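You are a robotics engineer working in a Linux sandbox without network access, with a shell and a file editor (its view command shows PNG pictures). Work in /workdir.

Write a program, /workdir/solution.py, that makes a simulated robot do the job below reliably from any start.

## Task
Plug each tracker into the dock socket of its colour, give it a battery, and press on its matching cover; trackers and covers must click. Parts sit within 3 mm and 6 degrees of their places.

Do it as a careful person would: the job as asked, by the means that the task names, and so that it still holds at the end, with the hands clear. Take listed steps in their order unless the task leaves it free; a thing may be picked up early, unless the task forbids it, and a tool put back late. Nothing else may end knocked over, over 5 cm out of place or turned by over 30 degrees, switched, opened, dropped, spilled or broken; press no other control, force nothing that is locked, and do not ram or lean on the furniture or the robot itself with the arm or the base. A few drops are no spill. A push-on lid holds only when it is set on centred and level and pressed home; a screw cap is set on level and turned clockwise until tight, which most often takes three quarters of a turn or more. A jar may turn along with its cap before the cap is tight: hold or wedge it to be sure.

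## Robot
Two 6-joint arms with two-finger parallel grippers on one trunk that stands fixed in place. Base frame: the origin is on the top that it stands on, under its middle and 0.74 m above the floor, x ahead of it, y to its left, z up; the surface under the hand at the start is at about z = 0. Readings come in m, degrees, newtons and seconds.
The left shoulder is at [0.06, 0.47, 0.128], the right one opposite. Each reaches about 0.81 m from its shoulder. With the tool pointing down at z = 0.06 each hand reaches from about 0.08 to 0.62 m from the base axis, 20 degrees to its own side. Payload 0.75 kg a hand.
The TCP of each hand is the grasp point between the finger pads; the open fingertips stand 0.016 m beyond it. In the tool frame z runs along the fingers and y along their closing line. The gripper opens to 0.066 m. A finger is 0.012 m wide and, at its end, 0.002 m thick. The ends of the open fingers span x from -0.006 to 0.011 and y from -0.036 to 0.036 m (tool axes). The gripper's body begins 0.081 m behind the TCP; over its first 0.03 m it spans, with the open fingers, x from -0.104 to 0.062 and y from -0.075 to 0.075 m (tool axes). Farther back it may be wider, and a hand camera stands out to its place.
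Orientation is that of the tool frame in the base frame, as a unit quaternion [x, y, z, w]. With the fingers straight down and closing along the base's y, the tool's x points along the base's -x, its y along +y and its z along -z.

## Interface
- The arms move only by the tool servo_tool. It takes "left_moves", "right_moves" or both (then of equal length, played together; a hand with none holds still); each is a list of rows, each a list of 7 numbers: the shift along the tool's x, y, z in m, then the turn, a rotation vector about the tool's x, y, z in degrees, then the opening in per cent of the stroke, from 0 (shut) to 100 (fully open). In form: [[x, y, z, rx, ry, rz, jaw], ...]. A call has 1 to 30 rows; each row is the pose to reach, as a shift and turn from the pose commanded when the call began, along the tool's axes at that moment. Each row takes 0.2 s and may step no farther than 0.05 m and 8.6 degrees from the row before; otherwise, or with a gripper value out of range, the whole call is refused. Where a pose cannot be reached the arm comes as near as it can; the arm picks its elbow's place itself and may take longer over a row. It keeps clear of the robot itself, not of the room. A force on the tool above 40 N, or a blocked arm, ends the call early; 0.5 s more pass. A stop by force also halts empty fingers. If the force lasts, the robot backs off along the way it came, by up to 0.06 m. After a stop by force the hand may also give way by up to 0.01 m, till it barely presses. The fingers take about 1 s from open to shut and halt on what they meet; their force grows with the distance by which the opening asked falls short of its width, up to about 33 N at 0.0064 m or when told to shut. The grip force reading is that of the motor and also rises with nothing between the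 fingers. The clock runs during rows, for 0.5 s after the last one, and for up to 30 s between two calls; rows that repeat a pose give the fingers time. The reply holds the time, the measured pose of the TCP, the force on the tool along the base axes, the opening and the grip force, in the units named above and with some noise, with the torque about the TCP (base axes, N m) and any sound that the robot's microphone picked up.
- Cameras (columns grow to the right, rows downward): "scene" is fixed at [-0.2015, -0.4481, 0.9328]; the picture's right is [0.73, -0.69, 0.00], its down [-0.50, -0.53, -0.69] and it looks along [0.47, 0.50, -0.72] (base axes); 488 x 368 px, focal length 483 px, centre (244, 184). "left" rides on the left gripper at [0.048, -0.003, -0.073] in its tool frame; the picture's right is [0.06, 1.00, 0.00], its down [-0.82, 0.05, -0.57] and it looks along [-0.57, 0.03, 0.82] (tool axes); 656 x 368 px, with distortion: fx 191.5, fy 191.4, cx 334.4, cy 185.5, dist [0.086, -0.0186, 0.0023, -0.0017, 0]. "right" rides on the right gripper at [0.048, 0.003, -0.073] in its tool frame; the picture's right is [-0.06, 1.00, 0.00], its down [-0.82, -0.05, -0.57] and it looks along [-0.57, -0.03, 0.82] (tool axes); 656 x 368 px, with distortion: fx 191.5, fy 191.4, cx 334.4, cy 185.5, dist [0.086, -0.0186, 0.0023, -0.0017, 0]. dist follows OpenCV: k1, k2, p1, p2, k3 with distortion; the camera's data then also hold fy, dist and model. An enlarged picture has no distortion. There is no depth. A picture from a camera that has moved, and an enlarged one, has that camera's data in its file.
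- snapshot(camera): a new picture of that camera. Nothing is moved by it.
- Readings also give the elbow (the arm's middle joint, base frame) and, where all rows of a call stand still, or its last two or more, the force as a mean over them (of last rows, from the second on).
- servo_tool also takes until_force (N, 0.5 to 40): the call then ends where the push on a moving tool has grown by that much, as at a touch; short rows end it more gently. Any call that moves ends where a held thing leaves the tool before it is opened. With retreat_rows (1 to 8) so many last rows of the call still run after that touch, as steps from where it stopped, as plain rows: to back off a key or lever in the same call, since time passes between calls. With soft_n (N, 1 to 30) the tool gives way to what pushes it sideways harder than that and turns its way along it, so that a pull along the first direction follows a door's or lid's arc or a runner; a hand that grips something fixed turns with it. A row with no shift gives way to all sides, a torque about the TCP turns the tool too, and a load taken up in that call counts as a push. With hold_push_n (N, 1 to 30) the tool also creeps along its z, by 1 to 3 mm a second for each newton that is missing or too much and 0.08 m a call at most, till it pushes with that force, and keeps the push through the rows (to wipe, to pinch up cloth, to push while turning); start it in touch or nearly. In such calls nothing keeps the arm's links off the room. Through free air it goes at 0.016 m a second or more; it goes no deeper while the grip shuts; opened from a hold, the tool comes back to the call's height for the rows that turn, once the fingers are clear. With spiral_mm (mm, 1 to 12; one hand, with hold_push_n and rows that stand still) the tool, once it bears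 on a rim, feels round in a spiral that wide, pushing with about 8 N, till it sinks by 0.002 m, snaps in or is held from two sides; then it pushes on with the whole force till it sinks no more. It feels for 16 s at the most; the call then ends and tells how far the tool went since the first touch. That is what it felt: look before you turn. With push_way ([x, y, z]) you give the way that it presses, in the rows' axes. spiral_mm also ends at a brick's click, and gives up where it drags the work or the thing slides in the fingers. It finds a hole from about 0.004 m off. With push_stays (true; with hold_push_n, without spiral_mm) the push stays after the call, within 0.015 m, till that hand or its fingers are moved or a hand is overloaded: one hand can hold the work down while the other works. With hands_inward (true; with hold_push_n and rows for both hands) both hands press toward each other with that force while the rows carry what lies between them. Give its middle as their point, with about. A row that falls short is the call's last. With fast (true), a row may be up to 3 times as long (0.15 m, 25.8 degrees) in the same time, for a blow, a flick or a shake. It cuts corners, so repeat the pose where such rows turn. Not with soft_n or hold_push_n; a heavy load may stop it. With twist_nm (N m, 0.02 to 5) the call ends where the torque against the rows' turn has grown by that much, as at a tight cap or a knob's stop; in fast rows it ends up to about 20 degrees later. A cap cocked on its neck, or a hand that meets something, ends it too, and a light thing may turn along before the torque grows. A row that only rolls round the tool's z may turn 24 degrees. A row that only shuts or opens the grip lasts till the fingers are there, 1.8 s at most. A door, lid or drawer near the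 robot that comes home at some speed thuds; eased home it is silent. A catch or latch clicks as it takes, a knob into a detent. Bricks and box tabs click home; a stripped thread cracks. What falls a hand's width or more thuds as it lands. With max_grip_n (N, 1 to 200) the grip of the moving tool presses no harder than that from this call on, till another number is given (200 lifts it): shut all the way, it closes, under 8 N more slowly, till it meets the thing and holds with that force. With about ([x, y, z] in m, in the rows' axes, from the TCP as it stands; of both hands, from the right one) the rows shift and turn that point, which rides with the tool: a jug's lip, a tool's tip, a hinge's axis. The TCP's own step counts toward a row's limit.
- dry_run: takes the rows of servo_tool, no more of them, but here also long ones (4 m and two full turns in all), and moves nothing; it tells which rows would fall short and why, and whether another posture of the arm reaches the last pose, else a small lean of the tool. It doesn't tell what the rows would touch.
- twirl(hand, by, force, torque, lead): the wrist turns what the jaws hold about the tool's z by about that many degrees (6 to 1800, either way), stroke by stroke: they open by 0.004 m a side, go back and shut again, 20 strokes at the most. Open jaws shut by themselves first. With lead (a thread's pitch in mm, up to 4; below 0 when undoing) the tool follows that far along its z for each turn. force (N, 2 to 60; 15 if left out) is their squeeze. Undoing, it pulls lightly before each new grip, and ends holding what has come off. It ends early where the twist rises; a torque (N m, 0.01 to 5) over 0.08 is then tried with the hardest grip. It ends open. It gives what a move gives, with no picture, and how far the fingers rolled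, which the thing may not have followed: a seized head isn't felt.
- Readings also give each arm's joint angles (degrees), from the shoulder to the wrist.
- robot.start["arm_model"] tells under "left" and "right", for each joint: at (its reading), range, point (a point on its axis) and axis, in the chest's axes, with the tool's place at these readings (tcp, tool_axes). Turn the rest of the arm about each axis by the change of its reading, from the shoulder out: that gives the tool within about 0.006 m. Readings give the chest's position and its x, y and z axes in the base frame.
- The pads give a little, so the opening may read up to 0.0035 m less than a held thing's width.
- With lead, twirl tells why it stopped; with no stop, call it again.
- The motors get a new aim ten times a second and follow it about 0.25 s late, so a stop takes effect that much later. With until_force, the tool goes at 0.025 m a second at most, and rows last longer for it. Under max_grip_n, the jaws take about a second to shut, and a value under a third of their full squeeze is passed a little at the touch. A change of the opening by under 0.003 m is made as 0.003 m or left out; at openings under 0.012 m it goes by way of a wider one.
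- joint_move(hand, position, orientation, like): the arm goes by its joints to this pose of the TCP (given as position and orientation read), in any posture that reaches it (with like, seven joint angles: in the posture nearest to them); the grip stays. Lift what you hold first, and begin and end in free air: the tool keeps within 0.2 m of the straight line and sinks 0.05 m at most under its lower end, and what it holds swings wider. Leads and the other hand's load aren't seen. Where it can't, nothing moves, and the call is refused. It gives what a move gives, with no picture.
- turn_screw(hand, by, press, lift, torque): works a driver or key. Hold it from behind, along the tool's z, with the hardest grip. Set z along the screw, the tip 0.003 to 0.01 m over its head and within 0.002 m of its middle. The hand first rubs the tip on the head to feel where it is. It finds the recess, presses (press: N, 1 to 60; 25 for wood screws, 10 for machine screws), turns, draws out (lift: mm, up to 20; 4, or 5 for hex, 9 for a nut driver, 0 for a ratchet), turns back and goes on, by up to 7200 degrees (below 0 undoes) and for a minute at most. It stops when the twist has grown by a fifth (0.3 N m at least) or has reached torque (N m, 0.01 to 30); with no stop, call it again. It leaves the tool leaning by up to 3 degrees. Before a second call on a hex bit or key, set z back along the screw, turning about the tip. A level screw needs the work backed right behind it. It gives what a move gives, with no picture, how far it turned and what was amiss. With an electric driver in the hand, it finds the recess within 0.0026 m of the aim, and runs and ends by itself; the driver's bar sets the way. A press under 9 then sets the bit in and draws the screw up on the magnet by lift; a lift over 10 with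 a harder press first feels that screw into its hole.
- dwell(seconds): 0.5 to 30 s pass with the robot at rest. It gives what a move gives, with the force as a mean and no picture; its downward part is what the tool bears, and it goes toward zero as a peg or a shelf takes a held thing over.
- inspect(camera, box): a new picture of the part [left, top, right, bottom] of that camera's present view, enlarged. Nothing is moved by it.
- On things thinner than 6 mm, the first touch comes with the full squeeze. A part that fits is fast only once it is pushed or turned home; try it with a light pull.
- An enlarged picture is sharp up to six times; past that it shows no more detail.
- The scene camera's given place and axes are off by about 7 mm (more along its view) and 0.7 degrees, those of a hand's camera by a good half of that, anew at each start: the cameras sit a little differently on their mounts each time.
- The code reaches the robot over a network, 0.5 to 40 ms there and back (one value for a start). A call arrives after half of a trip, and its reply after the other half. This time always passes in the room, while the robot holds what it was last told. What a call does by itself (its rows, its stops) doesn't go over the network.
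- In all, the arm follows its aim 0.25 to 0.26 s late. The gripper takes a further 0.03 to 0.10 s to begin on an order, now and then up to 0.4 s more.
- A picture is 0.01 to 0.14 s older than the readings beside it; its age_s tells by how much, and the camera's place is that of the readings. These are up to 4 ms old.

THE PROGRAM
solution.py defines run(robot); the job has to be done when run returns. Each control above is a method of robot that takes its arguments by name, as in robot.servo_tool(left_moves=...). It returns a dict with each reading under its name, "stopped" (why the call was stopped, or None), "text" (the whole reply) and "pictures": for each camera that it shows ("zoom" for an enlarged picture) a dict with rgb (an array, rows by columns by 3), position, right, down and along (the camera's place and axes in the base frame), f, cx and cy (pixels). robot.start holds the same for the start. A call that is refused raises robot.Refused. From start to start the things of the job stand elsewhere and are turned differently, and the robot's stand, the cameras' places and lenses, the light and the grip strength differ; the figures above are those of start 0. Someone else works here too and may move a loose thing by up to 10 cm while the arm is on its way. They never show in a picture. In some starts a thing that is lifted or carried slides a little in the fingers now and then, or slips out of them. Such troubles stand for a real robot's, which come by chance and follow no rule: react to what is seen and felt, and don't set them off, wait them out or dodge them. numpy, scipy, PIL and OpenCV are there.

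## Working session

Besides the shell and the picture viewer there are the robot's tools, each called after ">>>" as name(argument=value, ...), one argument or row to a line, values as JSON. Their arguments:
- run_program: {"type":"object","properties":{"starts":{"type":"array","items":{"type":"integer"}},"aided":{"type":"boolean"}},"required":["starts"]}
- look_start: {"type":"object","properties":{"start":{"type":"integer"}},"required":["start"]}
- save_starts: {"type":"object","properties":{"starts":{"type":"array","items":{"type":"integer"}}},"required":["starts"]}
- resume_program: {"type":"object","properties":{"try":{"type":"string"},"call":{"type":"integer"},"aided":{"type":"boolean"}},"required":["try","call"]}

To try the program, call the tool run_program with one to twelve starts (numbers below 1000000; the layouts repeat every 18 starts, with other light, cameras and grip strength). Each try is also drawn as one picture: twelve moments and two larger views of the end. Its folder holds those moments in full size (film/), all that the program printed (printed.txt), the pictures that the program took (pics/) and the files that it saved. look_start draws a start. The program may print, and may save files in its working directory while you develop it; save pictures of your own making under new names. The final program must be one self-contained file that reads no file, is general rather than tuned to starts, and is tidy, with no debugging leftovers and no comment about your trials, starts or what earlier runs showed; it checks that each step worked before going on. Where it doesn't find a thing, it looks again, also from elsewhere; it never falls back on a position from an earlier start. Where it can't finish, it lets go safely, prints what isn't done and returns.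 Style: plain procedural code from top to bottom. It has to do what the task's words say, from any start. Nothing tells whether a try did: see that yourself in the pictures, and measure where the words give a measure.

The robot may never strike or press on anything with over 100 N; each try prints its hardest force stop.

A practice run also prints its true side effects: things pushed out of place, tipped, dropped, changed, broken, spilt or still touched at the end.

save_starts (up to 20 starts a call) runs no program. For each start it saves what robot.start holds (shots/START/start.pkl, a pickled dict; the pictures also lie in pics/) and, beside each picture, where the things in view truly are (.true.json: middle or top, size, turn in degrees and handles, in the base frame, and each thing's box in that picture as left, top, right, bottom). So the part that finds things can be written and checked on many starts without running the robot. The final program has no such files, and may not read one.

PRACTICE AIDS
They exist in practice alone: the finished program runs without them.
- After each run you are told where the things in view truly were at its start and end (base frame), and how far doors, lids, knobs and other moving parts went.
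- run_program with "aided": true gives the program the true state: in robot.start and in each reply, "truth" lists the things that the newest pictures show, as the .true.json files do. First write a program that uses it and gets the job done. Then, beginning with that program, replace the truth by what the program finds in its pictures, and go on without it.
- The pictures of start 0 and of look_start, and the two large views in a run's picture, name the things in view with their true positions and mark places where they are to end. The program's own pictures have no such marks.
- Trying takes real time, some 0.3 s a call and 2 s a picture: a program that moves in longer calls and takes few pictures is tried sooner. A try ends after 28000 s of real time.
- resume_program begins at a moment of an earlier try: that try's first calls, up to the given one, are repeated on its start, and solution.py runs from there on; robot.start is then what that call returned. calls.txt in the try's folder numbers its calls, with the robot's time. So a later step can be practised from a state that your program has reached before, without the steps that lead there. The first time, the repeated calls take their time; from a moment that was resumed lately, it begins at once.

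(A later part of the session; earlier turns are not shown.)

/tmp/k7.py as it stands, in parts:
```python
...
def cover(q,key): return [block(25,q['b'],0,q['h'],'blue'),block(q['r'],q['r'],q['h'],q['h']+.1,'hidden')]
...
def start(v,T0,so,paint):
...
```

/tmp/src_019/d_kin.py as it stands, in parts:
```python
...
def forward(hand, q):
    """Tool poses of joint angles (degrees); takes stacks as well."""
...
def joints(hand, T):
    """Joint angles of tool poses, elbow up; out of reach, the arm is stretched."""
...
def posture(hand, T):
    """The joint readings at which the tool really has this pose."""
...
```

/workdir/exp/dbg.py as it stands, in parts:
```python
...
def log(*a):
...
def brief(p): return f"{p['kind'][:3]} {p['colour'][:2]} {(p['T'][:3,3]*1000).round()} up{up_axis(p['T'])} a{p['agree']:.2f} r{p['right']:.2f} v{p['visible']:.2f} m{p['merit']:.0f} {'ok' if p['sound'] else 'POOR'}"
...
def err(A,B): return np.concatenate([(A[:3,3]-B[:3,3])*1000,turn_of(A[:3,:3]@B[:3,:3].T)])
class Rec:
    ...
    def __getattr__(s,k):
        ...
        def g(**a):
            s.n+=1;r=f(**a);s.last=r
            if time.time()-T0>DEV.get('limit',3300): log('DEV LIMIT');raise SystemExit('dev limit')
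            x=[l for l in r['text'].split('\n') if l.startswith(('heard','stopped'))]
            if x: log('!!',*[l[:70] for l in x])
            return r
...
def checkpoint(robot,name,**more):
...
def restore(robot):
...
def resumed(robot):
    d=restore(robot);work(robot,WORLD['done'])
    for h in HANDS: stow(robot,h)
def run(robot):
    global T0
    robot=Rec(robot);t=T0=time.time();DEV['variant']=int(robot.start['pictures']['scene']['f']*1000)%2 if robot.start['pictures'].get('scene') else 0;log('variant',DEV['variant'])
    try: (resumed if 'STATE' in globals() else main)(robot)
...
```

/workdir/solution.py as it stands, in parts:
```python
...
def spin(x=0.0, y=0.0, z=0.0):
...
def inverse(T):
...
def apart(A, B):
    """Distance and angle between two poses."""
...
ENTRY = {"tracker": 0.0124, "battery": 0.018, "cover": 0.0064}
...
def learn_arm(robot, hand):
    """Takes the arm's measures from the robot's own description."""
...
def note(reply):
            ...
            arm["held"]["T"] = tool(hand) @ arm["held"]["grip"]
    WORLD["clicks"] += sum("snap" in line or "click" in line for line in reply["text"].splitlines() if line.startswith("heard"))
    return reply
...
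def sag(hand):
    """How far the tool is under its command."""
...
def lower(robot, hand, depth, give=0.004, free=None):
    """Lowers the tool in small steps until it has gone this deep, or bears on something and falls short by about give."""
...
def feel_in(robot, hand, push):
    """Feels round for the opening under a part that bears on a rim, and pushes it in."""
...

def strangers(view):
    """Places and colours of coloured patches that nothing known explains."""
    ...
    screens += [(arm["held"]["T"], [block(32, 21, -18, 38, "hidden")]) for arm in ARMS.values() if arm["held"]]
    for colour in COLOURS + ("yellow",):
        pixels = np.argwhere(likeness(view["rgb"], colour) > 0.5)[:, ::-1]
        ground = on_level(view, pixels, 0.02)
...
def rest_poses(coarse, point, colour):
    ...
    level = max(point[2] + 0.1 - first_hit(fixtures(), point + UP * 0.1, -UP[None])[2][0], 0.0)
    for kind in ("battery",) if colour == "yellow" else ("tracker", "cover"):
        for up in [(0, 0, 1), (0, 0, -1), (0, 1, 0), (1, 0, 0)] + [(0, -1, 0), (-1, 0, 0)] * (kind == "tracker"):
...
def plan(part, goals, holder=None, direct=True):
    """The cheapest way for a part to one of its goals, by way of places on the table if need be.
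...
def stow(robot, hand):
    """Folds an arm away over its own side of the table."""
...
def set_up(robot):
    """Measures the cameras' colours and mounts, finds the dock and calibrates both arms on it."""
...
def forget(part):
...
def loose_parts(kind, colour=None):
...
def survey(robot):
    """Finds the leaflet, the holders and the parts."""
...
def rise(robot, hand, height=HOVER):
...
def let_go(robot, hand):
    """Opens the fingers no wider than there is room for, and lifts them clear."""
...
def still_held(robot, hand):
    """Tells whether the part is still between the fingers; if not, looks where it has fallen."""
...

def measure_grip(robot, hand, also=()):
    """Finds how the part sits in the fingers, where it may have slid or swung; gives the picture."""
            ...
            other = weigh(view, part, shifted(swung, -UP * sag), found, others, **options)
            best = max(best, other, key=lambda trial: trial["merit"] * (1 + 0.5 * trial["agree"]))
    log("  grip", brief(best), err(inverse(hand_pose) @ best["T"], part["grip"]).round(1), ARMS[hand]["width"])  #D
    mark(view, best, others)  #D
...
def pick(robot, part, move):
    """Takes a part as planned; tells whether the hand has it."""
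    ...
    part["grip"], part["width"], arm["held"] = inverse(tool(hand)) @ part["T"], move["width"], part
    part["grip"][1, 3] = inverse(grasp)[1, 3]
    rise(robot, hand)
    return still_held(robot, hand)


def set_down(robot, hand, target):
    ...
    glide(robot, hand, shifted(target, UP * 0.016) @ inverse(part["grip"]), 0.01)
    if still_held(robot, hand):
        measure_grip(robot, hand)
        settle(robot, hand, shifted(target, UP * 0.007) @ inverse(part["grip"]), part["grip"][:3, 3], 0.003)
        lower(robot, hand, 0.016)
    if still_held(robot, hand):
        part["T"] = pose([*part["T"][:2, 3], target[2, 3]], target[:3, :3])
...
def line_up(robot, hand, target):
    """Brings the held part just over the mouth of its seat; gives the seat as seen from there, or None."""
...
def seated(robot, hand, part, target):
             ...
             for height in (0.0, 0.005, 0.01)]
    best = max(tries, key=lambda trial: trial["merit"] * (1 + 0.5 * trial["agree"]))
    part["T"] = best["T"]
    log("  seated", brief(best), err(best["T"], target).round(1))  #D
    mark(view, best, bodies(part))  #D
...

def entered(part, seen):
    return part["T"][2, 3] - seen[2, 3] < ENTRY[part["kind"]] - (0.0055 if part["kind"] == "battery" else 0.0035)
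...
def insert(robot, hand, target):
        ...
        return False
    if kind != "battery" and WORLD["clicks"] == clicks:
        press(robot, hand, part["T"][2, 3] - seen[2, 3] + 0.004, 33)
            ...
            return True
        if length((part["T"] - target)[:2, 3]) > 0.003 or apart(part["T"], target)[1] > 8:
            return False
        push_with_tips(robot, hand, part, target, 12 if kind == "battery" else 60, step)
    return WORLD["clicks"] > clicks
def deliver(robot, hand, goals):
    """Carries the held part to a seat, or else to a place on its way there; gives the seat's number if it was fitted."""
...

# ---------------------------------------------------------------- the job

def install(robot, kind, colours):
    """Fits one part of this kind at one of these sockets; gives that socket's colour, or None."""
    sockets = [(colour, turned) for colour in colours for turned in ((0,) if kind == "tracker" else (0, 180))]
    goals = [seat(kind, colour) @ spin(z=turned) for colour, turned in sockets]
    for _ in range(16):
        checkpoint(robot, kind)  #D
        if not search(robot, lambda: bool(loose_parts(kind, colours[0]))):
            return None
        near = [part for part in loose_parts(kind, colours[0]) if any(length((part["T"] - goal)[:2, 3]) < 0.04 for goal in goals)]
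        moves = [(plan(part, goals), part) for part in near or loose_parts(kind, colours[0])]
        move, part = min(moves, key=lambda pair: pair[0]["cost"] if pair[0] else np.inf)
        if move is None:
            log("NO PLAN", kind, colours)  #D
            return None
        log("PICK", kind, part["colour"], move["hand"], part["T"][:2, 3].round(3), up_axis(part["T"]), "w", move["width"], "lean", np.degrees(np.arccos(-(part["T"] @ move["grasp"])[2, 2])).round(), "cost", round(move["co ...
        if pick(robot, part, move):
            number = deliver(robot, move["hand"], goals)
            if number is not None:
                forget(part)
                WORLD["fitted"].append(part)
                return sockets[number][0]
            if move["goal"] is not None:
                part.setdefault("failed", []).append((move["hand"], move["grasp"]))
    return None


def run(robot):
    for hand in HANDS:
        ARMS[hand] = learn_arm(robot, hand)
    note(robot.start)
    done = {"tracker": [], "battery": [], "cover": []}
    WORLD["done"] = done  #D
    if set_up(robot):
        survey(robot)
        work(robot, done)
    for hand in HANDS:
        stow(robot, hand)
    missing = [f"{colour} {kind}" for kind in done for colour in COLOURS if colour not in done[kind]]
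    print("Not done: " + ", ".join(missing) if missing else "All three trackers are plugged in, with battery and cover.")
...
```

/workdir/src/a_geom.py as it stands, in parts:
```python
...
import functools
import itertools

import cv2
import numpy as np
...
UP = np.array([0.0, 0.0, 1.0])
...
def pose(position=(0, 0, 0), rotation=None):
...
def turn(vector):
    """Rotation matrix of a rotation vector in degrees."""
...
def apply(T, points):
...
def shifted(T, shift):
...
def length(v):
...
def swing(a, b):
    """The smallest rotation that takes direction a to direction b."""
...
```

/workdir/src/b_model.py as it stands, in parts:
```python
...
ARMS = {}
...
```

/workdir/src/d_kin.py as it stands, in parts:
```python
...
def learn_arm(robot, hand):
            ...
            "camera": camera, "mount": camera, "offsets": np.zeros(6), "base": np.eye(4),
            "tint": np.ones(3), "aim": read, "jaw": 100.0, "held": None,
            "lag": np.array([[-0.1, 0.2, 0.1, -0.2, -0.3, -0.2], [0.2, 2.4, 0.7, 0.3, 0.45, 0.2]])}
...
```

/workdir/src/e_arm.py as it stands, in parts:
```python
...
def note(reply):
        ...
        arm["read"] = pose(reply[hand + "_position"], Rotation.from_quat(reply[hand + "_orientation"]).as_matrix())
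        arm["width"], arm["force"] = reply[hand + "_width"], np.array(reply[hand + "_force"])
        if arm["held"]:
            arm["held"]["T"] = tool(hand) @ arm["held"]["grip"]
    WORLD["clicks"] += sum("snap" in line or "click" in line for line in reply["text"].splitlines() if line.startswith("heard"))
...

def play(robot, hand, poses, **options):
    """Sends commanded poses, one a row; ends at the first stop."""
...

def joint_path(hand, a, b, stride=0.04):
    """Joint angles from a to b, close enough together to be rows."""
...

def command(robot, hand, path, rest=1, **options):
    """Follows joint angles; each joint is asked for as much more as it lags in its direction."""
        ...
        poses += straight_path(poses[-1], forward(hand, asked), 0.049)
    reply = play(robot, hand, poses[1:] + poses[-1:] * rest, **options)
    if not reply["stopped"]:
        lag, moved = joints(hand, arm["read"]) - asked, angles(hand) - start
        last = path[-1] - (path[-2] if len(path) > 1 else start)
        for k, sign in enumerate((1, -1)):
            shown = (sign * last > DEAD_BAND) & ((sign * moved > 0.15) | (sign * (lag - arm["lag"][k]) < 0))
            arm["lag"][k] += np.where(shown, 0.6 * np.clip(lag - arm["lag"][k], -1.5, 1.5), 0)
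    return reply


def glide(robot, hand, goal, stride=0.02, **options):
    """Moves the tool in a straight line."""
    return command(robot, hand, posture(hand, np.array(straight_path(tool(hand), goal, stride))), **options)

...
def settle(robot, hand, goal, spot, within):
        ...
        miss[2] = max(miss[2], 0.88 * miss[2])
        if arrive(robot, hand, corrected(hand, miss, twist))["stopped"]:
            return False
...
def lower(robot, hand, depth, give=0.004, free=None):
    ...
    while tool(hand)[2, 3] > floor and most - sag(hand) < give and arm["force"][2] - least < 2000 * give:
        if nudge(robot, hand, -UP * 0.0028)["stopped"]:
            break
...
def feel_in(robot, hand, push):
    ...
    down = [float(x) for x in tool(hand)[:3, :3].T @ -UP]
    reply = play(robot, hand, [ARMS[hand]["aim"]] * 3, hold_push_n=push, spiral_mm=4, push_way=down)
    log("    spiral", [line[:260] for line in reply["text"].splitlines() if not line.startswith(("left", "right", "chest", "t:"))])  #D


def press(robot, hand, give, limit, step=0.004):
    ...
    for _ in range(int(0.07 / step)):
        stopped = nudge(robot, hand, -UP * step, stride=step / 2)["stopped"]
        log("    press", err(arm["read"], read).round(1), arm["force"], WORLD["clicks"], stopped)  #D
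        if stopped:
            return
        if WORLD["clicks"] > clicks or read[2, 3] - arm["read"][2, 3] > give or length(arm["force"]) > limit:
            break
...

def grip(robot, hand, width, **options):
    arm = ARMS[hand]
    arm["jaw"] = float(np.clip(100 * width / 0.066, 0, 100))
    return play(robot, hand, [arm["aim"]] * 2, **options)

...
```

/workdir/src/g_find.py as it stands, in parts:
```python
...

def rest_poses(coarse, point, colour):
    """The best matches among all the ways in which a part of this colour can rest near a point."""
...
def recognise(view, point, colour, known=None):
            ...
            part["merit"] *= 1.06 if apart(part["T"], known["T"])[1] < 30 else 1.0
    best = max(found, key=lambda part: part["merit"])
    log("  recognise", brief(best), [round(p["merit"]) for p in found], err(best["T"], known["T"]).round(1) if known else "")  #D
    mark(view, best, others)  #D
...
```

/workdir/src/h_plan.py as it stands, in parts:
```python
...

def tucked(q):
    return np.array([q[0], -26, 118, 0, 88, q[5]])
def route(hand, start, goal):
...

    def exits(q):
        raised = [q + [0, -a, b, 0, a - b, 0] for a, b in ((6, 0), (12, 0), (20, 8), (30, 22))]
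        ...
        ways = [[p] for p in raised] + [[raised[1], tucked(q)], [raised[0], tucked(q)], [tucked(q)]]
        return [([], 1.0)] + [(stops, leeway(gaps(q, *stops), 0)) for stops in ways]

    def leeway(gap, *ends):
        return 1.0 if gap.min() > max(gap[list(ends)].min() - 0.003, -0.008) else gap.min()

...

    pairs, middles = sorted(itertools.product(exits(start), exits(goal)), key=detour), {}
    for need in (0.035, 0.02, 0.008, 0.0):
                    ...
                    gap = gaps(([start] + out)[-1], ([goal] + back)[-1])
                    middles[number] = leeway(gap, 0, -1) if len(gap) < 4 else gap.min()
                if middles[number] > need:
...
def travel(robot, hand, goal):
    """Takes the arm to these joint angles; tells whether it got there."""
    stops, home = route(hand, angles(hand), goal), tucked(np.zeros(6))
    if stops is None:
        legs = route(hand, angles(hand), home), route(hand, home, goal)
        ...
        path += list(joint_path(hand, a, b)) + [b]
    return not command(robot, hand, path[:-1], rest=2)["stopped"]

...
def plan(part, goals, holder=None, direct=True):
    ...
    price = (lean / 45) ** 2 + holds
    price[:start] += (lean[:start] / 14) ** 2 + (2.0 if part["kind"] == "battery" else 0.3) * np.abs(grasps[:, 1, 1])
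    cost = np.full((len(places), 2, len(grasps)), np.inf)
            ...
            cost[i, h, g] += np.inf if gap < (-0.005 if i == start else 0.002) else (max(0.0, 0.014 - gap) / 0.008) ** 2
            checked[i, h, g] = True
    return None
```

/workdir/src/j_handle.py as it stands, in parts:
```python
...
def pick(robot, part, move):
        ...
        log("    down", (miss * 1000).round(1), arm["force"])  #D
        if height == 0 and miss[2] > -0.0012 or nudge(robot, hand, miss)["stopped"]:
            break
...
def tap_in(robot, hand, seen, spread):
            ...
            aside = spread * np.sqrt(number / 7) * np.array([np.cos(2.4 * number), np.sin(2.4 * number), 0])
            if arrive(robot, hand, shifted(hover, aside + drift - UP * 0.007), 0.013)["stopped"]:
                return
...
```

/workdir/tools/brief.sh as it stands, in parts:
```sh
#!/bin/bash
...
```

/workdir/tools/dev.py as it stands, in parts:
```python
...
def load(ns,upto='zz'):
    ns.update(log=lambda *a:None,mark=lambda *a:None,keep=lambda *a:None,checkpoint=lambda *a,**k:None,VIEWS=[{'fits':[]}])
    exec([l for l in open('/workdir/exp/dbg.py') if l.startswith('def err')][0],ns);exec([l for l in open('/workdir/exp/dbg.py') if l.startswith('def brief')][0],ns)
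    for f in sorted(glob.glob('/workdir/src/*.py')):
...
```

```bash
cd /workdir && cat > /tmp/e.py <<'EOF'
exec(open('/workdir/tools/ed.py').read())
sub(A,'import itertools\n','import itertools\nimport re\n')
cut(E,'def play(robot','def joint_path','''def falls_short(robot, hand, rows):
    """Tells whether the arm would stop short of the last row, for want of reach or to keep clear of itself."""
    listed = re.search(r"short: row ([\\d, ]+)", robot.dry_run(**{hand + "_moves": rows})["text"])
    return bool(listed) and str(len(rows)) in listed[1].replace(",", " ").split()


def play(robot, hand, poses, **options):
    """Sends commanded poses, one a row; tells whether the arm has followed them to the end."""
    arm = ARMS[hand]
    for first in range(0, len(poses), 20):
        some = poses[first:first + 20]
        rows = rows_to(hand, some)
        short = some[-1] is not arm["aim"] and falls_short(robot, hand, rows)
        if short: log("  SHORT", angles(hand).round(), joints(hand, some[-1]).round())  #D
        reply = note(robot.servo_tool(**{hand + "_moves": rows}, **options))
        if short or reply["stopped"] or "spiral_mm" in options:
            arm["aim"], arm["sure"] = shifted(arm["read"], UP * 0.004), False
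            return False
        arm["aim"] = some[-1]
    return True


def renew_aim(robot, hand):
    """After a stop the commanded pose is known only roughly; in free air, this sets it afresh."""
    arm = ARMS[hand]
    aim = forward(hand, angles(hand) - arm["lag"].mean(0))
    try:
        reply = note(robot.joint_move(hand=hand, position=aim[:3, 3].tolist(), like=arm["joints"],
                                      orientation=Rotation.from_matrix(aim[:3, :3]).as_quat().tolist()))
    except robot.Refused:
        log("  REFUSED renew")  #D
        return
    log("  renewed", err(aim, arm["aim"]).round(1), err(arm["read"], aim).round(1))  #D
    arm["aim"], arm["sure"] = aim, not reply["stopped"]


''')
sub(E,'''        arm["width"], arm["force"] = reply[hand + "_width"], np.array(reply[hand + "_force"])
''','''        arm["width"], arm["force"] = reply[hand + "_width"], np.array(reply[hand + "_force"])
        arm["joints"] = list(reply[hand + "_joint angles"])
''')
sub(D,'''"aim": read, "jaw"''','''"aim": read, "sure": False, "jaw"''')
sub(E,'''    reply = play(robot, hand, poses[1:] + poses[-1:] * rest, **options)
    if not reply["stopped"]:
        lag, moved = joints(hand, arm["read"]) - asked, angles(hand) - start
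        last = path[-1] - (path[-2] if len(path) > 1 else start)
        for k, sign in enumerate((1, -1)):
            shown = (sign * last > DEAD_BAND) & ((sign * moved > 0.15) | (sign * (lag - arm["lag"][k]) < 0))
            arm["lag"][k] += np.where(shown, 0.6 * np.clip(lag - arm["lag"][k], -1.5, 1.5), 0)
    return reply
''','''    if not play(robot, hand, poses[1:] + poses[-1:] * rest):
        return False
    lag, moved = angles(hand) - asked, angles(hand) - start
    last = path[-1] - (path[-2] if len(path) > 1 else start)
    for k, sign in enumerate((1, -1)):
        shown = (sign * last > DEAD_BAND) & ((sign * moved > 0.15) | (sign * (lag - arm["lag"][k]) < 0)) & arm["sure"]
        arm["lag"][k] += np.where(shown, 0.6 * np.clip(lag - arm["lag"][k], -1.5, 1.5), 0)
    return True
''')
sub(E,'def command(robot, hand, path, rest=1, **options):','def command(robot, hand, path, rest=1):')
sub(E,'def glide(robot, hand, goal, stride=0.02, **options):','def glide(robot, hand, goal, stride):')
sub(E,'goal, stride))), **options)','goal, stride))))')
sub(E,'''        if arrive(robot, hand, corrected(hand, miss, twist))["stopped"]:''','''        if not arrive(robot, hand, corrected(hand, miss, twist)):''')
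sub(E,'''        if nudge(robot, hand, -UP * 0.0028)["stopped"]:''','''        if not nudge(robot, hand, -UP * 0.0028):''')
sub(E,'''    reply = play(robot, hand, [ARMS[hand]["aim"]] * 3, hold_push_n=push, spiral_mm=4, push_way=down)
    log("    spiral", [line[:260] for line in reply["text"].splitlines() if not line.startswith(("left", "right", "chest", "t:"))])  #D
''','''    play(robot, hand, [ARMS[hand]["aim"]] * 3, hold_push_n=push, spiral_mm=4, push_way=down)
    log("    spiral", [line[-60:] for line in robot.last["text"].splitlines() if not line.startswith(("left", "right", "chest", "t:", "stop", "heard"))])  #D
''')
sub(E,'''        stopped = nudge(robot, hand, -UP * step, stride=step / 2)["stopped"]
        log("    press", err(arm["read"], read).round(1), arm["force"], WORLD["clicks"], stopped)  #D
        if stopped:
            return
''','''        if not nudge(robot, hand, -UP * step, stride=step / 2):
            return
        log("    press", err(arm["read"], read).round(1), arm["force"], WORLD["clicks"])  #D
''')
sub(E,'''def grip(robot, hand, width, **options):''','''def grip(robot, hand, width):''')
sub(E,'''    return play(robot, hand, [arm["aim"]] * 2, **options)''','''    play(robot, hand, [arm["aim"]] * 2)''')
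sub(H,'''    return not command(robot, hand, path[:-1], rest=2)["stopped"]''','''    return command(robot, hand, path[:-1], rest=2)''')
sub(H,'''    stops, home = route(hand, angles(hand), goal), tucked(np.zeros(6))
''','''    if not ARMS[hand]["sure"]:
        renew_aim(robot, hand)
    stops, home = route(hand, angles(hand), goal), tucked(np.zeros(6))
''')
sub(H,'''    def exits(q):''','''    def exits(q, floor):''')
sub(H,'''leeway(gaps(q, *stops), 0))''','''leeway(gaps(q, *stops), [0], floor))''')
sub(H,'''    def leeway(gap, *ends):
        return 1.0 if gap.min() > max(gap[list(ends)].min() - 0.003, -0.008) else gap.min()''','''    def leeway(gap, ends, floor):
        return 1.0 if gap.min() > max(gap[ends].min() - 0.003, floor) else gap.min()''')
sub(H,'exits(start), exits(goal)','exits(start, -np.inf), exits(goal, -0.008)')
sub(H,'leeway(gap, 0, -1)','leeway(gap, [0, -1], -0.008)')
sub(H,'''def tucked(q):''','''def crowding(hand, T):
    """The cost of a tool pose near the foot of its own arm, where the robot holds the hand off."""
    balls = hand_balls(0.066)
    points = apply(forward(hand, posture(hand, T)), balls[:, :3]) - ARMS[hand]["shoulder"] * [1, 1, 0]
    return 250 * max(0.14 - (np.linalg.norm(points, axis=1) - balls[:, 3]).min(), 0.0)


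def tucked(q):''')
sub(H,'''            checked[i, h, g] = True
''','''            cost[i, h, g] += crowding(HANDS[h], places[i] @ grasps[g])
            checked[i, h, g] = True
''')
sub(H,'''(2.0 if part["kind"] == "battery" else 0.3) * np.abs(grasps[:, 1, 1])''','''{"tracker": 0.3, "battery": 2.0, "cover": 1.2}[part["kind"]] * np.abs(grasps[:, 1, 1])''')
sub(J,'''        if height == 0 and miss[2] > -0.0012 or nudge(robot, hand, miss)["stopped"]:''','''        if height == 0 and miss[2] > -0.0012 or not nudge(robot, hand, miss):''')
sub(J,'''            if arrive(robot, hand, shifted(hover, aside + drift - UP * 0.007), 0.013)["stopped"]:''','''            if not arrive(robot, hand, shifted(hover, aside + drift - UP * 0.007), 0.013):''')
EOF
python3 /tmp/e.py; grep -n 'stopped' src/*.py | cut -c1-140
cat > /tmp/t.py <<'EOF'
exec(open('/workdir/tools/dev.py').read());load(globals());exec(open('/workdir/tools/draw.py').read())
import time
def tilts(view, part, fine, others):
    centre=middle_of(part);out=[]
    for x,y in [(0,0),(14,0),(-14,0),(0,12),(0,-12),(30,0),(-30,0),(0,30),(0,-30)]:
        R=turn(part['T'][:3,:3]@swing(UP,np.array(up_axis(part['T']),float))@[x,y,0]) if up_axis(part['T'])[2]>=0 else turn(part['T'][:3,:3]@[x,y,0])
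        T=pose(centre+UP*0.0002*np.hypot(x,y),R)@pose(-centre)@part['T']
        out.append(weigh(view,part,T,fine,others,reach=0.006,slack=(0.012,12.0)))
    return out
ims=[]
for run,idx,col in(('022_start12',(135,136,137,138,140),'orange'),('022_start9',(138,139,140,141,143),'green')):
    S=state(run);ARMS.update(S['ARMS']);WORLD.update(S['WORLD'])
    for i in idx:
        v=S['views'][i];v['rgb']=v['rgb'].astype(np.float32);WORLD['parts']=[p for p in v['parts'] if not(p['kind']=='cover' and p['colour']==col)];WORLD['fitted']=v['fitted']
        part={'kind':'cover','colour':col,'T':seat('cover',col)}
        fine=evidence(v,middle_of(part),col,0.001,None);t=time.time()
        lev=weigh(v,part,part['T'],fine,bodies(),reach=0.005, slack=((0.02, 0.02, 0.002), (0.5, 0.5, 15.0)))
        L=tilts(v,part,fine,bodies());b=max(L,key=lambda p:p['merit']*(1+.5*p['agree']))
        print(i,v['tag'],'lev %.2f %d'%(lev['agree'],lev['merit']),[(round(p['agree'],2),round(p['merit'])) for p in L],err(b['T'],part['T']).round(1),round(time.time()-t,1))
        ims.append(draw(v,[(b['T'],solids_of(b),bodies())]))
sheet(ims,'/workdir/view/a.png',4,0.55)
EOF
python3 /tmp/t.py
```

```text
src/e_arm.py:50:        if short or reply["stopped"] or "spiral_mm" in options:
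src/e_arm.py:68:    arm["aim"], arm["sure"] = aim, not reply["stopped"]
135 seated lev 0.66 1546 [(0.98, 1776), (0.74, 1664), (0.98, 1776), (0.99, 1777), (0.98, 1776), (0.53, 1254), (0.98, 1776), (0.99, 1778), (0.98, 1776)] [ 3.9  0.6  6.2 -4.   8.8  2.6] 0.8
136 seated lev 0.97 1367 [(1.0, 1374), (0.99, 1373), (1.0, 1375), (1.0, 1376), (0.99, 1373), (0.55, 953), (0.99, 1374), (1.0, 1376), (0.99, 1373)] [ 5.3  1.4  6.6 -1.1  1.4  3.5] 0.9
137 seated lev 0.82 1321 [(1.0, 1389), (1.0, 1389), (0.99, 1388), (1.0, 1389), (1.0, 1389), (0.53, 933), (0.99, 1388), (0.52, 998), (0.82, 1304)] [ 5.3  1.   6.1 -2.7  5.3  2.6] 1.1
138 confirm lev 0.16 895 [(0.22, 977), (0.35, 1068), (0.34, 1372), (0.31, 1057), (0.31, 1025), (0.2, 898), (1.0, 1982), (0.25, 1131), (0.28, 1023)] [ 4.1  0.5  5.6 -3.8 10.9  1. ] 1.3
140 notice lev 0.00 735 [(0.06, 751), (0.0, 717), (0.05, 749), (0.36, 845), (0.22, 912), (0.02, 750), (0.88, 1727), (0.18, 916), (0.15, 930)] [ 5.1  2.   7.9 -4.6  9.1  0.8] 1.0
138 seated lev 0.08 655 [(0.98, 1329), (0.98, 1329), (0.98, 1330), (0.98, 1329), (0.09, 591), (0.56, 997), (0.6, 887), (0.98, 1320), (0.65, 928)] [-0.2 -5.1  2.8  7.2  0.2 -0.1] 0.9
139 seated lev 0.01 470 [(0.01, 484), (0.0, 464), (0.0, 439), (0.94, 1129), (0.01, 460), (0.0, 415), (0.03, 321), (0.9, 1117), (0.56, 726)] [ 0.  -4.9  2.4  7.9 -0.8 -0. ] 0.9
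140 seated lev 0.00 516 [(0.0, 517), (0.92, 1218), (0.0, 493), (0.94, 1223), (0.0, 491), (0.38, 812), (0.66, 1151), (0.95, 1222), (0.62, 797)] [ 0.5 -3.4  2.9 11.  -1.7 -0.6] 0.9
141 confirm lev 0.45 1147 [(0.56, 1125), (0.75, 1670), (0.72, 1616), (0.65, 1625), (0.81, 1686), (0.65, 1534), (0.57, 1515), (0.85, 1699), (0.6, 1393)] [ 2.1 -2.5  2.2 10.5 -5.3 -1.9] 1.3
143 pick lev 0.47 1727 [(0.79, 1952), (0.79, 1952), (0.74, 1932), (0.79, 1956), (0.79, 1954), (0.61, 1714), (0.56, 1771), (0.81, 1960), (0.15, 1437)] [ 2.1 -2.6  3.1 10.4 -4.9 -2.1] 1.4
```

View /workdir/view/a.png

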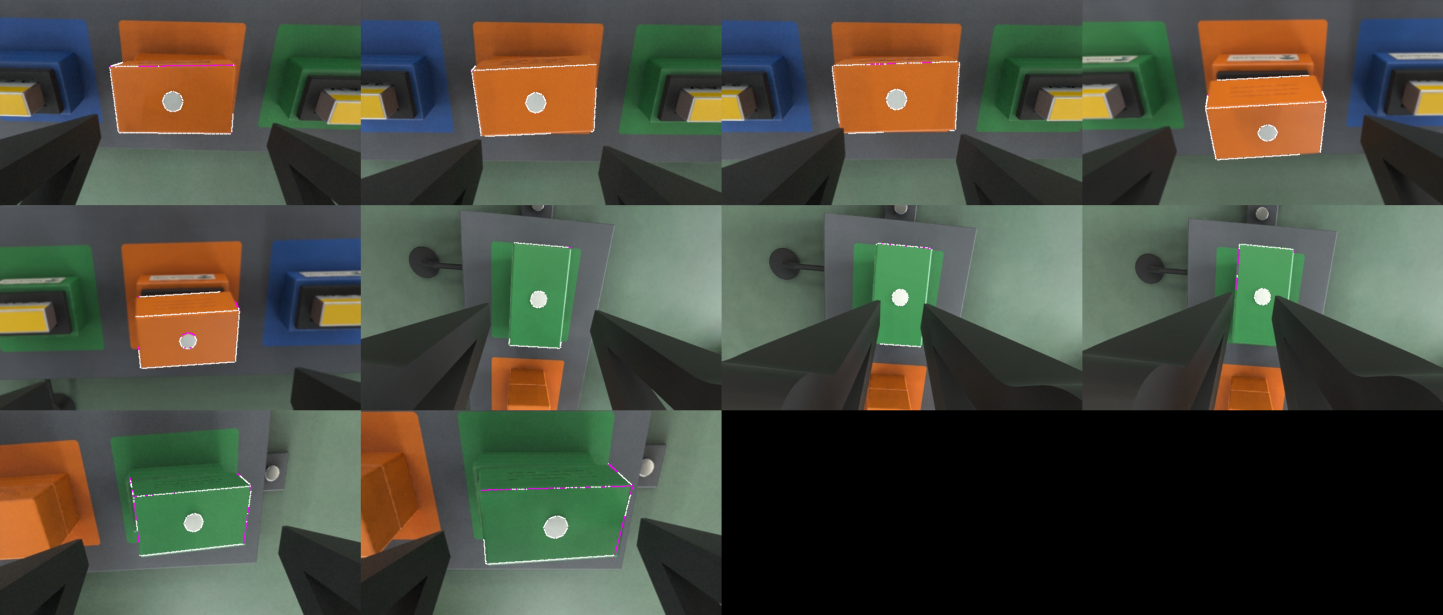

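```bash
cd /workdir && cat > /tmp/e.py <<'EOF'
exec(open('/workdir/tools/ed.py').read())
sub(G,'''def rest_poses(coarse''','''def quality(trial):
    return trial["merit"] + 0.5 * trial["agree"] * abs(trial["merit"])


def or_tilted(view, level, guesses, found, others):
    """Keeps a level fit unless a tilted part, as on a rim or against an edge, explains the picture clearly better."""
    if level["agree"] > 0.85 and level["right"] > 0.95:
        return level
    tries = []
    for guess, (x, y) in itertools.product(guesses, ((0, 0), (14, 0), (-14, 0), (0, 14), (0, -14), (24, 24), (24, -24), (-24, 24), (-24, -24))):
        T = pose(middle_of(guess) + UP * 0.0002 * np.hypot(x, y), turn([x, y, 0])) @ pose(-middle_of(guess)) @ guess["T"]
        tries.append(weigh(view, guess, T, found, others, reach=0.007, slack=(0.012, 12.0)))
    best = max(tries, key=quality)
    log("    tilted", brief(level), "|", brief(best), err(best["T"], level["T"]).round(1))  #D
    return best if best["merit"] > 1.05 * level["merit"] and best["agree"] > max(level["agree"] + 0.15, 0.6) else level


def rest_poses(coarse''')
sub(G,'''    best = max(found, key=lambda part: part["merit"])
''','''    found.sort(key=lambda part: -part["merit"])
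    best = or_tilted(view, found[0], found[:2] + guesses[-1:] * bool(known), fine, others)
''')
EOF
python3 /tmp/e.py
cat > /tmp/t2.py <<'EOF'
exec(open('/workdir/tools/dev.py').read());load(globals())
import time
L=[]
def log(*a):
    if a[0]=='    tilted': L.append(a)
n=0;t=time.time()
for run in sys.argv[1:]:
    S=state(run);ARMS.update(S['ARMS']);WORLD.update(S['WORLD'])
    for i,v in enumerate(S['views']):
        if v['tag'] in('confirm','notice') and v['fits']:
            v['rgb']=v['rgb'].astype(np.float32);WORLD['parts']=v['parts'];WORLD['fitted']=v['fitted']
            T,sol,_=v['fits'][0];c=np.vstack([s['corners'] for s in sol]);pt=apply(T,(c.min(0)+c.max(0))/2);col=[s['paint'] for s in sol if s['paint'] in COLOURS+('yellow',)][0]
            known=next((p for p in v['parts'] if p['colour']==col and length(middle_of(p)-pt)<0.035),None)
            L.clear();r=recognise(v,pt,col,known);n+=1
            if L and r and np.abs(r['T'][2,:3]).max()<0.998: print(run,i,v['tag'],*L[0][1:])
print(n,time.time()-t)
EOF
(python3 /tmp/t2.py 022_start10 022_start11 022_start13 021_start6 > /tmp/o1 2>&1 &  python3 /tmp/t2.py 022_start12 022_start9 > /tmp/o2 2>&1; wait); cat /tmp/o1 /tmp/o2 | sed 's/  */ /g; s/\[ /[/g; s/ \]/]/g' | cut -c1-210 | head -60
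```

```text
022_start13 28 notice bat ye [463. -245. -0.] up(0, 0, 1) a0.56 r0.86 v1.00 m241 ok | bat ye [464. -246. 0.] up(0, 0, 1) a0.88 r0.88 v1.00 m266 ok [0.7 -0.3 0.6 -4. -0.8 -0.6]
118 256.7351665496826
022_start12 138 confirm cov or [335. -4. 58.] up(0, 0, 1) a0.16 r0.89 v1.00 m944 POOR | cov or [339. -3. 64.] up(0, 0, 1) a1.00 r1.00 v1.00 m1998 ok [4.2 0.6 6.6 -4.2 9.9 -1.4]
022_start12 149 confirm cov or [357. -3. 38.] up(0, 0, 1) a0.49 r0.97 v0.99 m1115 ok | cov or [339. -3. 64.] up(0, 0, 1) a0.99 r1.00 v0.61 m1930 ok [-18.2 -0.3 26.5 -4.5 10.9 -2.8]
022_start12 151 notice cov or [357. -3. 38.] up(0, 0, 1) a0.49 r0.97 v0.99 m1128 ok | cov or [339. -3. 64.] up(0, 0, 1) a0.99 r1.00 v0.61 m1930 ok [-18.2 -0.5 26.3 -4.5 11.2 -2.8]
022_start12 152 notice cov or [357. -3. 38.] up(0, 0, 1) a0.51 r0.97 v0.97 m1135 ok | cov or [339. -3. 64.] up(0, 0, 1) a0.99 r1.00 v0.62 m1924 ok [-18. -0.6 26. -4.5 11.1 -2.9]
022_start12 153 notice cov or [357. -2. 38.] up(0, 0, 1) a0.51 r0.97 v0.96 m1130 ok | cov or [339. -3. 64.] up(0, 0, 1) a0.99 r1.00 v0.62 m1909 ok [-17.8 -0.7 25.6 -4.5 11.2 -2.9]
022_start12 154 confirm cov or [355. -2. 39.] up(0, 0, 1) a0.51 r0.97 v0.92 m1027 ok | cov or [339. -3. 64.] up(0, 0, 1) a1.00 r1.00 v0.61 m1621 ok [-15.6 -1.1 25.5 -4.4 11.1 -2.4]
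022_start12 156 notice cov or [354. -2. 40.] up(0, 0, 1) a0.55 r0.97 v0.91 m1029 ok | cov or [339. -3. 64.] up(0, 0, 1) a0.99 r1.00 v0.61 m1591 ok [-15.2 -1.1 24.8 -4.5 11.4 -2.5]
022_start12 157 confirm cov or [353. -2. 40.] up(0, 0, 1) a0.56 r0.98 v0.89 m982 ok | cov or [339. -3. 64.] up(0, 0, 1) a1.00 r1.00 v0.61 m1483 ok [-14. -0.9 24.1 -4.4 11.3 -2.3]
022_start12 159 notice cov or [353. -2. 41.] up(0, 0, 1) a0.61 r0.98 v0.90 m1018 ok | cov or [339. -3. 64.] up(0, 0, 1) a0.99 r1.00 v0.62 m1474 ok [-13.4 -0.9 22.7 -4.2 11.6 -2.2]
022_start12 164 confirm cov or [340. -9. 60.] up(1, 0, 0) a0.40 r0.91 v0.65 m372 ok | cov or [339. -11. 69.] up(1, 0, 0) a0.99 r0.92 v0.62 m435 ok [-0.8 -2.2 8.7 1. 7. 2.7]
022_start12 166 notice cov or [340. -0. 60.] up(1, 0, 0) a0.71 r0.93 v0.83 m497 ok | cov or [339. -6. 68.] up(1, 0, 0) a0.97 r0.95 v0.83 m638 ok [-0.9 -5.3 8.4 -10.1 12.8 5.4]
022_start12 172 notice cov or [325. -17. 61.] up(1, 0, 0) a0.66 r0.92 v0.71 m392 ok | cov or [345. 6. 72.] up(1, 0, 0) a0.83 r0.94 v0.81 m440 ok [20.2 23.3 11.5 -33.8 26.4 161.6]
022_start12 175 notice cov or [338. -5. 60.] up(1, 0, 0) a0.56 r0.88 v0.80 m511 ok | cov or [339. -28. 66.] up(1, 0, 0) a0.90 r0.92 v0.80 m615 ok [1.4 -22.8 6. 15.4 7.2 173.]
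022_start12 179 confirm cov or [346. -30. 61.] up(1, 0, 0) a0.39 r0.91 v0.82 m622 POOR | cov or [340. 3. 72.] up(1, 0, 0) a0.95 r0.94 v0.77 m774 ok [-5.6 33.3 10.9 10.7 -8.4 167.3]
022_start12 181 notice cov or [353. -15. 60.] up(1, 0, 0) a0.50 r0.91 v0.77 m636 ok | cov or [352. -2. 80.] up(1, 0, 0) a0.80 r0.93 v0.64 m776 ok [-0.5 12.8 19.8 0.3 9.6 -5.8]
022_start9 141 confirm cov gr [241. -88. 58.] up(0, 0, 1) a0.45 r0.93 v1.00 m1226 ok | cov gr [245. -89. 61.] up(0, 0, 1) a0.81 r0.99 v1.00 m1696 ok [3.6 -0.7 3.8 11.5 -5.2 -6.]
82 231.39646935462952
```

```bash
cd /workdir && python3 - <<'EOF'
import re,glob,numpy as np
R={}
for f in glob.glob('runs/02[12]_*/log.txt'):
    for l in open(f):
        m=re.search(r'recognise (\w+) \w+ .* a([\d.]+) r([\d.]+) v([\d.]+) m(-?\d+) (\w+) \[[^\]]*\] ?(\[)?',l)
        if m: R.setdefault((m[1],m[6],bool(m[7])),[]).append([float(x) for x in m.groups()[1:5]])
for k,v in sorted(R.items()):
    v=np.array(v);print(k,len(v),*[np.percentile(v[:,j],[5,25,50,95]).round(2) for j in (0,1,3)])
EOF
```

```text
('bat', 'ok', False) 43 [0.55 0.66 0.73 0.89] [0.88 0.9  0.92 0.95] [304.2 428.5 501.  596.9]
('bat', 'ok', True) 177 [0.79 0.82 0.85 0.89] [0.92 0.93 0.95 0.98] [559.4 580.  593.  622. ]
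('cov', 'POOR', True) 3 [0.   0.   0.   0.14] [0.09 0.44 0.89 0.99] [-978.2 -415.   289.   874.9]
('cov', 'ok', False) 46 [0.75 0.92 0.97 1.  ] [0.98 0.99 0.99 1.  ] [ 805.   1880.5  2027.   2272.75]
('cov', 'ok', True) 52 [0.46 0.51 0.72 0.99] [0.91 0.97 0.98 1.  ] [ 339.65  730.25 1171.   2568.4 ]
('tra', 'POOR', False) 7 [0.17 0.22 0.25 0.67] [0.61 0.66 0.7  0.88] [-303.  -130.5  -35.     9.4]
('tra', 'POOR', True) 6 [0.   0.   0.02 0.14] [0.   0.   0.23 0.63] [  0.     0.   213.5  779.75]
('tra', 'ok', False) 55 [0.73 0.9  0.95 1.  ] [0.94 0.96 0.96 0.98] [ 836.8 1890.  2302.  2473.6]
('tra', 'ok', True) 116 [0.63 0.84 0.91 1.  ] [0.86 0.95 0.97 0.98] [2024.25 2305.75 2617.5  2760.5 ]
```

```bash
cd /workdir && cat > /tmp/e.py <<'EOF'
exec(open('/workdir/tools/ed.py').read())
sub(G,'''    if level["agree"] > 0.85 and level["right"] > 0.95:''','''    if level["agree"] > 0.75 or level["merit"] < 0:''')
sub(G,'''def strangers(view):''','''def kinds_left(colour):
    """The kinds of loose part that a patch of this colour can still be."""
    taken = [part["kind"] for part in WORLD["fitted"] + [arm["held"] for arm in ARMS.values()] if part and part["colour"] == colour]
    if colour == "yellow":
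        return ["battery"] * (len(taken) < len(COLOURS))
    return [kind for kind in ("tracker", "cover") if kind not in taken]


def strangers(view):''')
sub(G,'''    for colour in COLOURS + ("yellow",):
        pixels = np.argwhere''','''    for colour in filter(kinds_left, COLOURS + ("yellow",)):
        pixels = np.argwhere''')
sub(G,'''    for kind in ("battery",) if colour == "yellow" else ("tracker", "cover"):''','''    for kind in kinds_left(colour):''')
sub(J,'''key=lambda trial: trial["merit"] * (1 + 0.5 * trial["agree"]))
    log("  grip"''','''key=quality)
    log("  grip"''')
sub(J,'''    best = max(tries, key=lambda trial: trial["merit"] * (1 + 0.5 * trial["agree"]))
    part["T"] = best["T"]
''','''    best = or_tilted(view, max(tries, key=quality), [part], found, bodies(part))
    part["T"] = best["T"]
''')
sub(J,'''    part["grip"][1, 3] = inverse(grasp)[1, 3]
''','''    part["grip"][1, 3] = inverse(grasp)[1, 3]
    for double in loose_parts(part["kind"], part["colour"]):
        if double is not part and (part["kind"] != "battery" or length(middle_of(double) - middle_of(part)) < 0.012):
            forget(double)
''')
cut(J,'def entered(part, seen):','    if kind != "battery" and WORLD["clicks"] == clicks:','''def entered(robot, hand, seen):
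    """Tells whether the held part has sunk into its seat, and not just slid or swung in the fingers."""
    part = ARMS[hand]["held"]
    level = seen[2, 3] + ENTRY[part["kind"]] - (0.0055 if part["kind"] == "battery" else 0.0035)
    if part["T"][2, 3] < level:
        measure_grip(robot, hand)
        log("  entered?", err(part["T"], seen).round(1))  #D
    return part["T"][2, 3] < level and apart(part["T"], seen)[1] < 5.5


def tap_in(robot, hand, seen, spread):
    """Sets a battery down lightly on its slot, here and there; tells whether it went in."""
    part, free = ARMS[hand]["held"], (sag(hand), ARMS[hand]["force"][2])
    hover, drift = ARMS[hand]["aim"], np.zeros(3)
    for number in range(8):
        if number:
            aside = spread * np.sqrt(number / 7) * np.array([np.cos(2.4 * number), np.sin(2.4 * number), 0])
            if apart(part["T"], seen)[1] > 4 or not arrive(robot, hand, shifted(hover, aside + drift - UP * 0.007), 0.013):
                break
            drift += (0.3 * (seen[:3, 3] + aside - part["T"][:3, 3])) * [1, 1, 0]
        lower(robot, hand, part["T"][2, 3] - seen[2, 3] - 0.004, 0.0035, free)
        log("  tap", err(part["T"], seen).round(1))  #D
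        if entered(robot, hand, seen):
            return True
    return False


def slide_in(robot, hand, seen):
    """Lowers the held part on its seat and feels round if it bears on the rim; tells whether it went in."""
    part, clicks = ARMS[hand]["held"], WORLD["clicks"]
    lower(robot, hand, part["T"][2, 3] - seen[2, 3] - 0.001)
    log("  stands at", err(part["T"], seen).round(1))  #D
    if WORLD["clicks"] > clicks or entered(robot, hand, seen):
        return True
    if apart(part["T"], seen)[1] > 4:
        return False
    feel_in(robot, hand, 6 if part["kind"] == "battery" else 20)
    log("  felt to", err(part["T"], seen).round(1))  #D
    return WORLD["clicks"] > clicks or entered(robot, hand, seen)


def insert(robot, hand, target):
    """Sets the held part into its seat and presses it home; tells whether it is fitted."""
    part = ARMS[hand]["held"]
    kind, clicks = part["kind"], WORLD["clicks"]
    for attempt in range(4):
        seen = line_up(robot, hand, target)
        if seen is None:
            rise(robot, hand, 0.03)
            return False
        tapping = kind == "battery" and attempt % 2 == 0
        if tap_in(robot, hand, seen, 0.001 + 0.0004 * attempt) if tapping else slide_in(robot, hand, seen):
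            break
        rise(robot, hand, 0.02)
    else:
        return False
''')
sub(J,'''apart(part["T"], target)[1] > 8:
            return False
        push_with_tips''','''apart(part["T"], target)[1] > 7:
            return False
        push_with_tips''')
sub(J,'''    if still_held(robot, hand):
        lower(robot, hand, 0.12)
        let_go(robot, hand)
    return None
''','''    put_down(robot, hand)
    return None
''')
sub(J,'''def measure_grip(''','''def put_down(robot, hand):
    """Lowers whatever the hand holds until it bears on something, and lets go."""
    if still_held(robot, hand):
        lower(robot, hand, 0.3)
        let_go(robot, hand)


def measure_grip(''')
sub(E,'''    WORLD["clicks"] += sum(''','''    WORLD["time"] = reply["t"]
    WORLD["clicks"] += sum(''')
open(K,'w').write('''

# ---------------------------------------------------------------- the job

PATIENCE = 5000


def install(robot, kind, colours):
    """Fits one part of this kind at one of these sockets; gives that socket's colour, or None."""
    sockets = [(colour, turned) for colour in colours for turned in ((0,) if kind == "tracker" else (0, 180))]
    goals = [seat(kind, colour) @ spin(z=turned) for colour, turned in sockets]
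    looked_afresh = False
    for _ in range(14):
        checkpoint(robot, kind)  #D
        if WORLD["time"] > PATIENCE or not search(robot, lambda: bool(loose_parts(kind, colours[0]))):
            return None
        parts = loose_parts(kind, colours[0])
        near = [part for part in WORLD["parts"] if any(length((part["T"] - goal)[:2, 3]) < 0.045 for goal in goals)]
        moves = [(plan(part, goals), part) for part in parts]
        move, part = min(moves, key=lambda pair: pair[0]["cost"] - 20 * any(pair[1] is p for p in near) if pair[0] else np.inf)
        if move is None:
            log("NO PLAN", kind, colours)  #D
            if looked_afresh:
                return None
            looked_afresh = True
            for part in parts + near:
                forget(part)
            continue
        log("PICK", kind, part["colour"], move["hand"], part["T"][:2, 3].round(3), up_axis(part["T"]), "w", round(move["width"], 3), "lean", np.degrees(np.arccos(-(part["T"] @ move["grasp"])[2, 2])).round(), "cost", round(move["cost"], 1), len(move["steps"]) // 2)  #D
        if pick(robot, part, move):
            number = deliver(robot, move["hand"], goals)
            if number is not None:
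                forget(part)
                WORLD["fitted"].append(part)
                return sockets[number][0]
            if move["goal"] is not None:
                part.setdefault("failed", []).append((move["hand"], move["grasp"]))
    return None


def work(robot, done):
    """Does the steps that are still open: the trackers, then their batteries, then their covers."""
    for colour in COLOURS:
        if colour not in done["tracker"] and install(robot, "tracker", [colour]):
            done["tracker"].append(colour)
    for _ in COLOURS:
        empty = [colour for colour in done["tracker"] if colour not in done["battery"]]
        colour = install(robot, "battery", empty) if empty else None
        if colour is None:
            break
        done["battery"].append(colour)
    for colour in done["battery"]:
        if colour not in done["cover"] and install(robot, "cover", [colour]):
            done["cover"].append(colour)


def run(robot):
    for hand in HANDS:
        ARMS[hand] = learn_arm(robot, hand)
    note(robot.start)
    done = {"tracker": [], "battery": [], "cover": []}
    WORLD["done"] = done  #D
    try:
        if set_up(robot):
            survey(robot)
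            work(robot, done)
            work(robot, done)
    except robot.Refused as refusal:
        print("The robot refused a call:", refusal)
    for hand in HANDS:
        put_down(robot, hand)
        stow(robot, hand)
    missing = [f"{colour} {kind}" for kind in done for colour in COLOURS if colour not in done[kind]]
    print("Not done: " + ", ".join(missing) if missing else "All three trackers are plugged in, with battery and cover.")
''')
s=open('/workdir/exp/dbg.py').read()
s=s.replace("s.n+=1;r=f(**a);s.last=r","s.n+=1;r=f(**a);s.last=r if k!='dry_run' else getattr(s,'last',r)")
s=s.replace(";DEV['variant']=int(robot.start['pictures']['scene']['f']*1000)%2 if robot.start['pictures'].get('scene') else 0;log('variant',DEV['variant'])","")
s=s.replace("DEV.get('limit',3300)","DEV.get('limit',4200)").replace("restore(robot);work(robot,WORLD['done'])","restore(robot);work(robot,WORLD['done']);work(robot,WORLD['done'])")
s=s.replace("if x: log('!!',*[l[:70] for l in x])","if x: log('!!',*[l[l.find(':')+2:][:45] for l in x])")
open('/workdir/exp/dbg.py','w').write(s)
EOF
python3 /tmp/e.py && grep -n "DEV" src/*.py | grep -v '#D$'; python3 tools/build.py exp/dbg.py; python3 -m pyflakes solution.py 2>/dev/null | head
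cat > tools/sum.sh <<'EOF'
#!/bin/bash
# sum.sh NNN : one line of event counts for each try of a run
for d in /workdir/runs/$1_*/; do f=$d/log.txt
c(){ grep -c "$1" $f; }
echo "$(basename $d) $(tail -1 $f | cut -c1-40) picks $(c PICK) stands $(c 'stands at') spiral $(c 'felt to') taps $(c ' tap ') lost $(c LOST) badgrasp $(c 'BAD GRASP') short $(c SHORT) noroute $(c 'NO ROUTE') noplan $(c 'NO PLAN') fstop $(c 'passed its limit') seated $(c '  seated') | $(tail -1 $d/printed.txt | cut -c1-50)"
done
EOF
chmod +x tools/sum.sh; sed -i 's/\\|  press"/\\|  press\\|tilted\\|renewed"/' tools/brief.sh
```

```text
1740 lines
```

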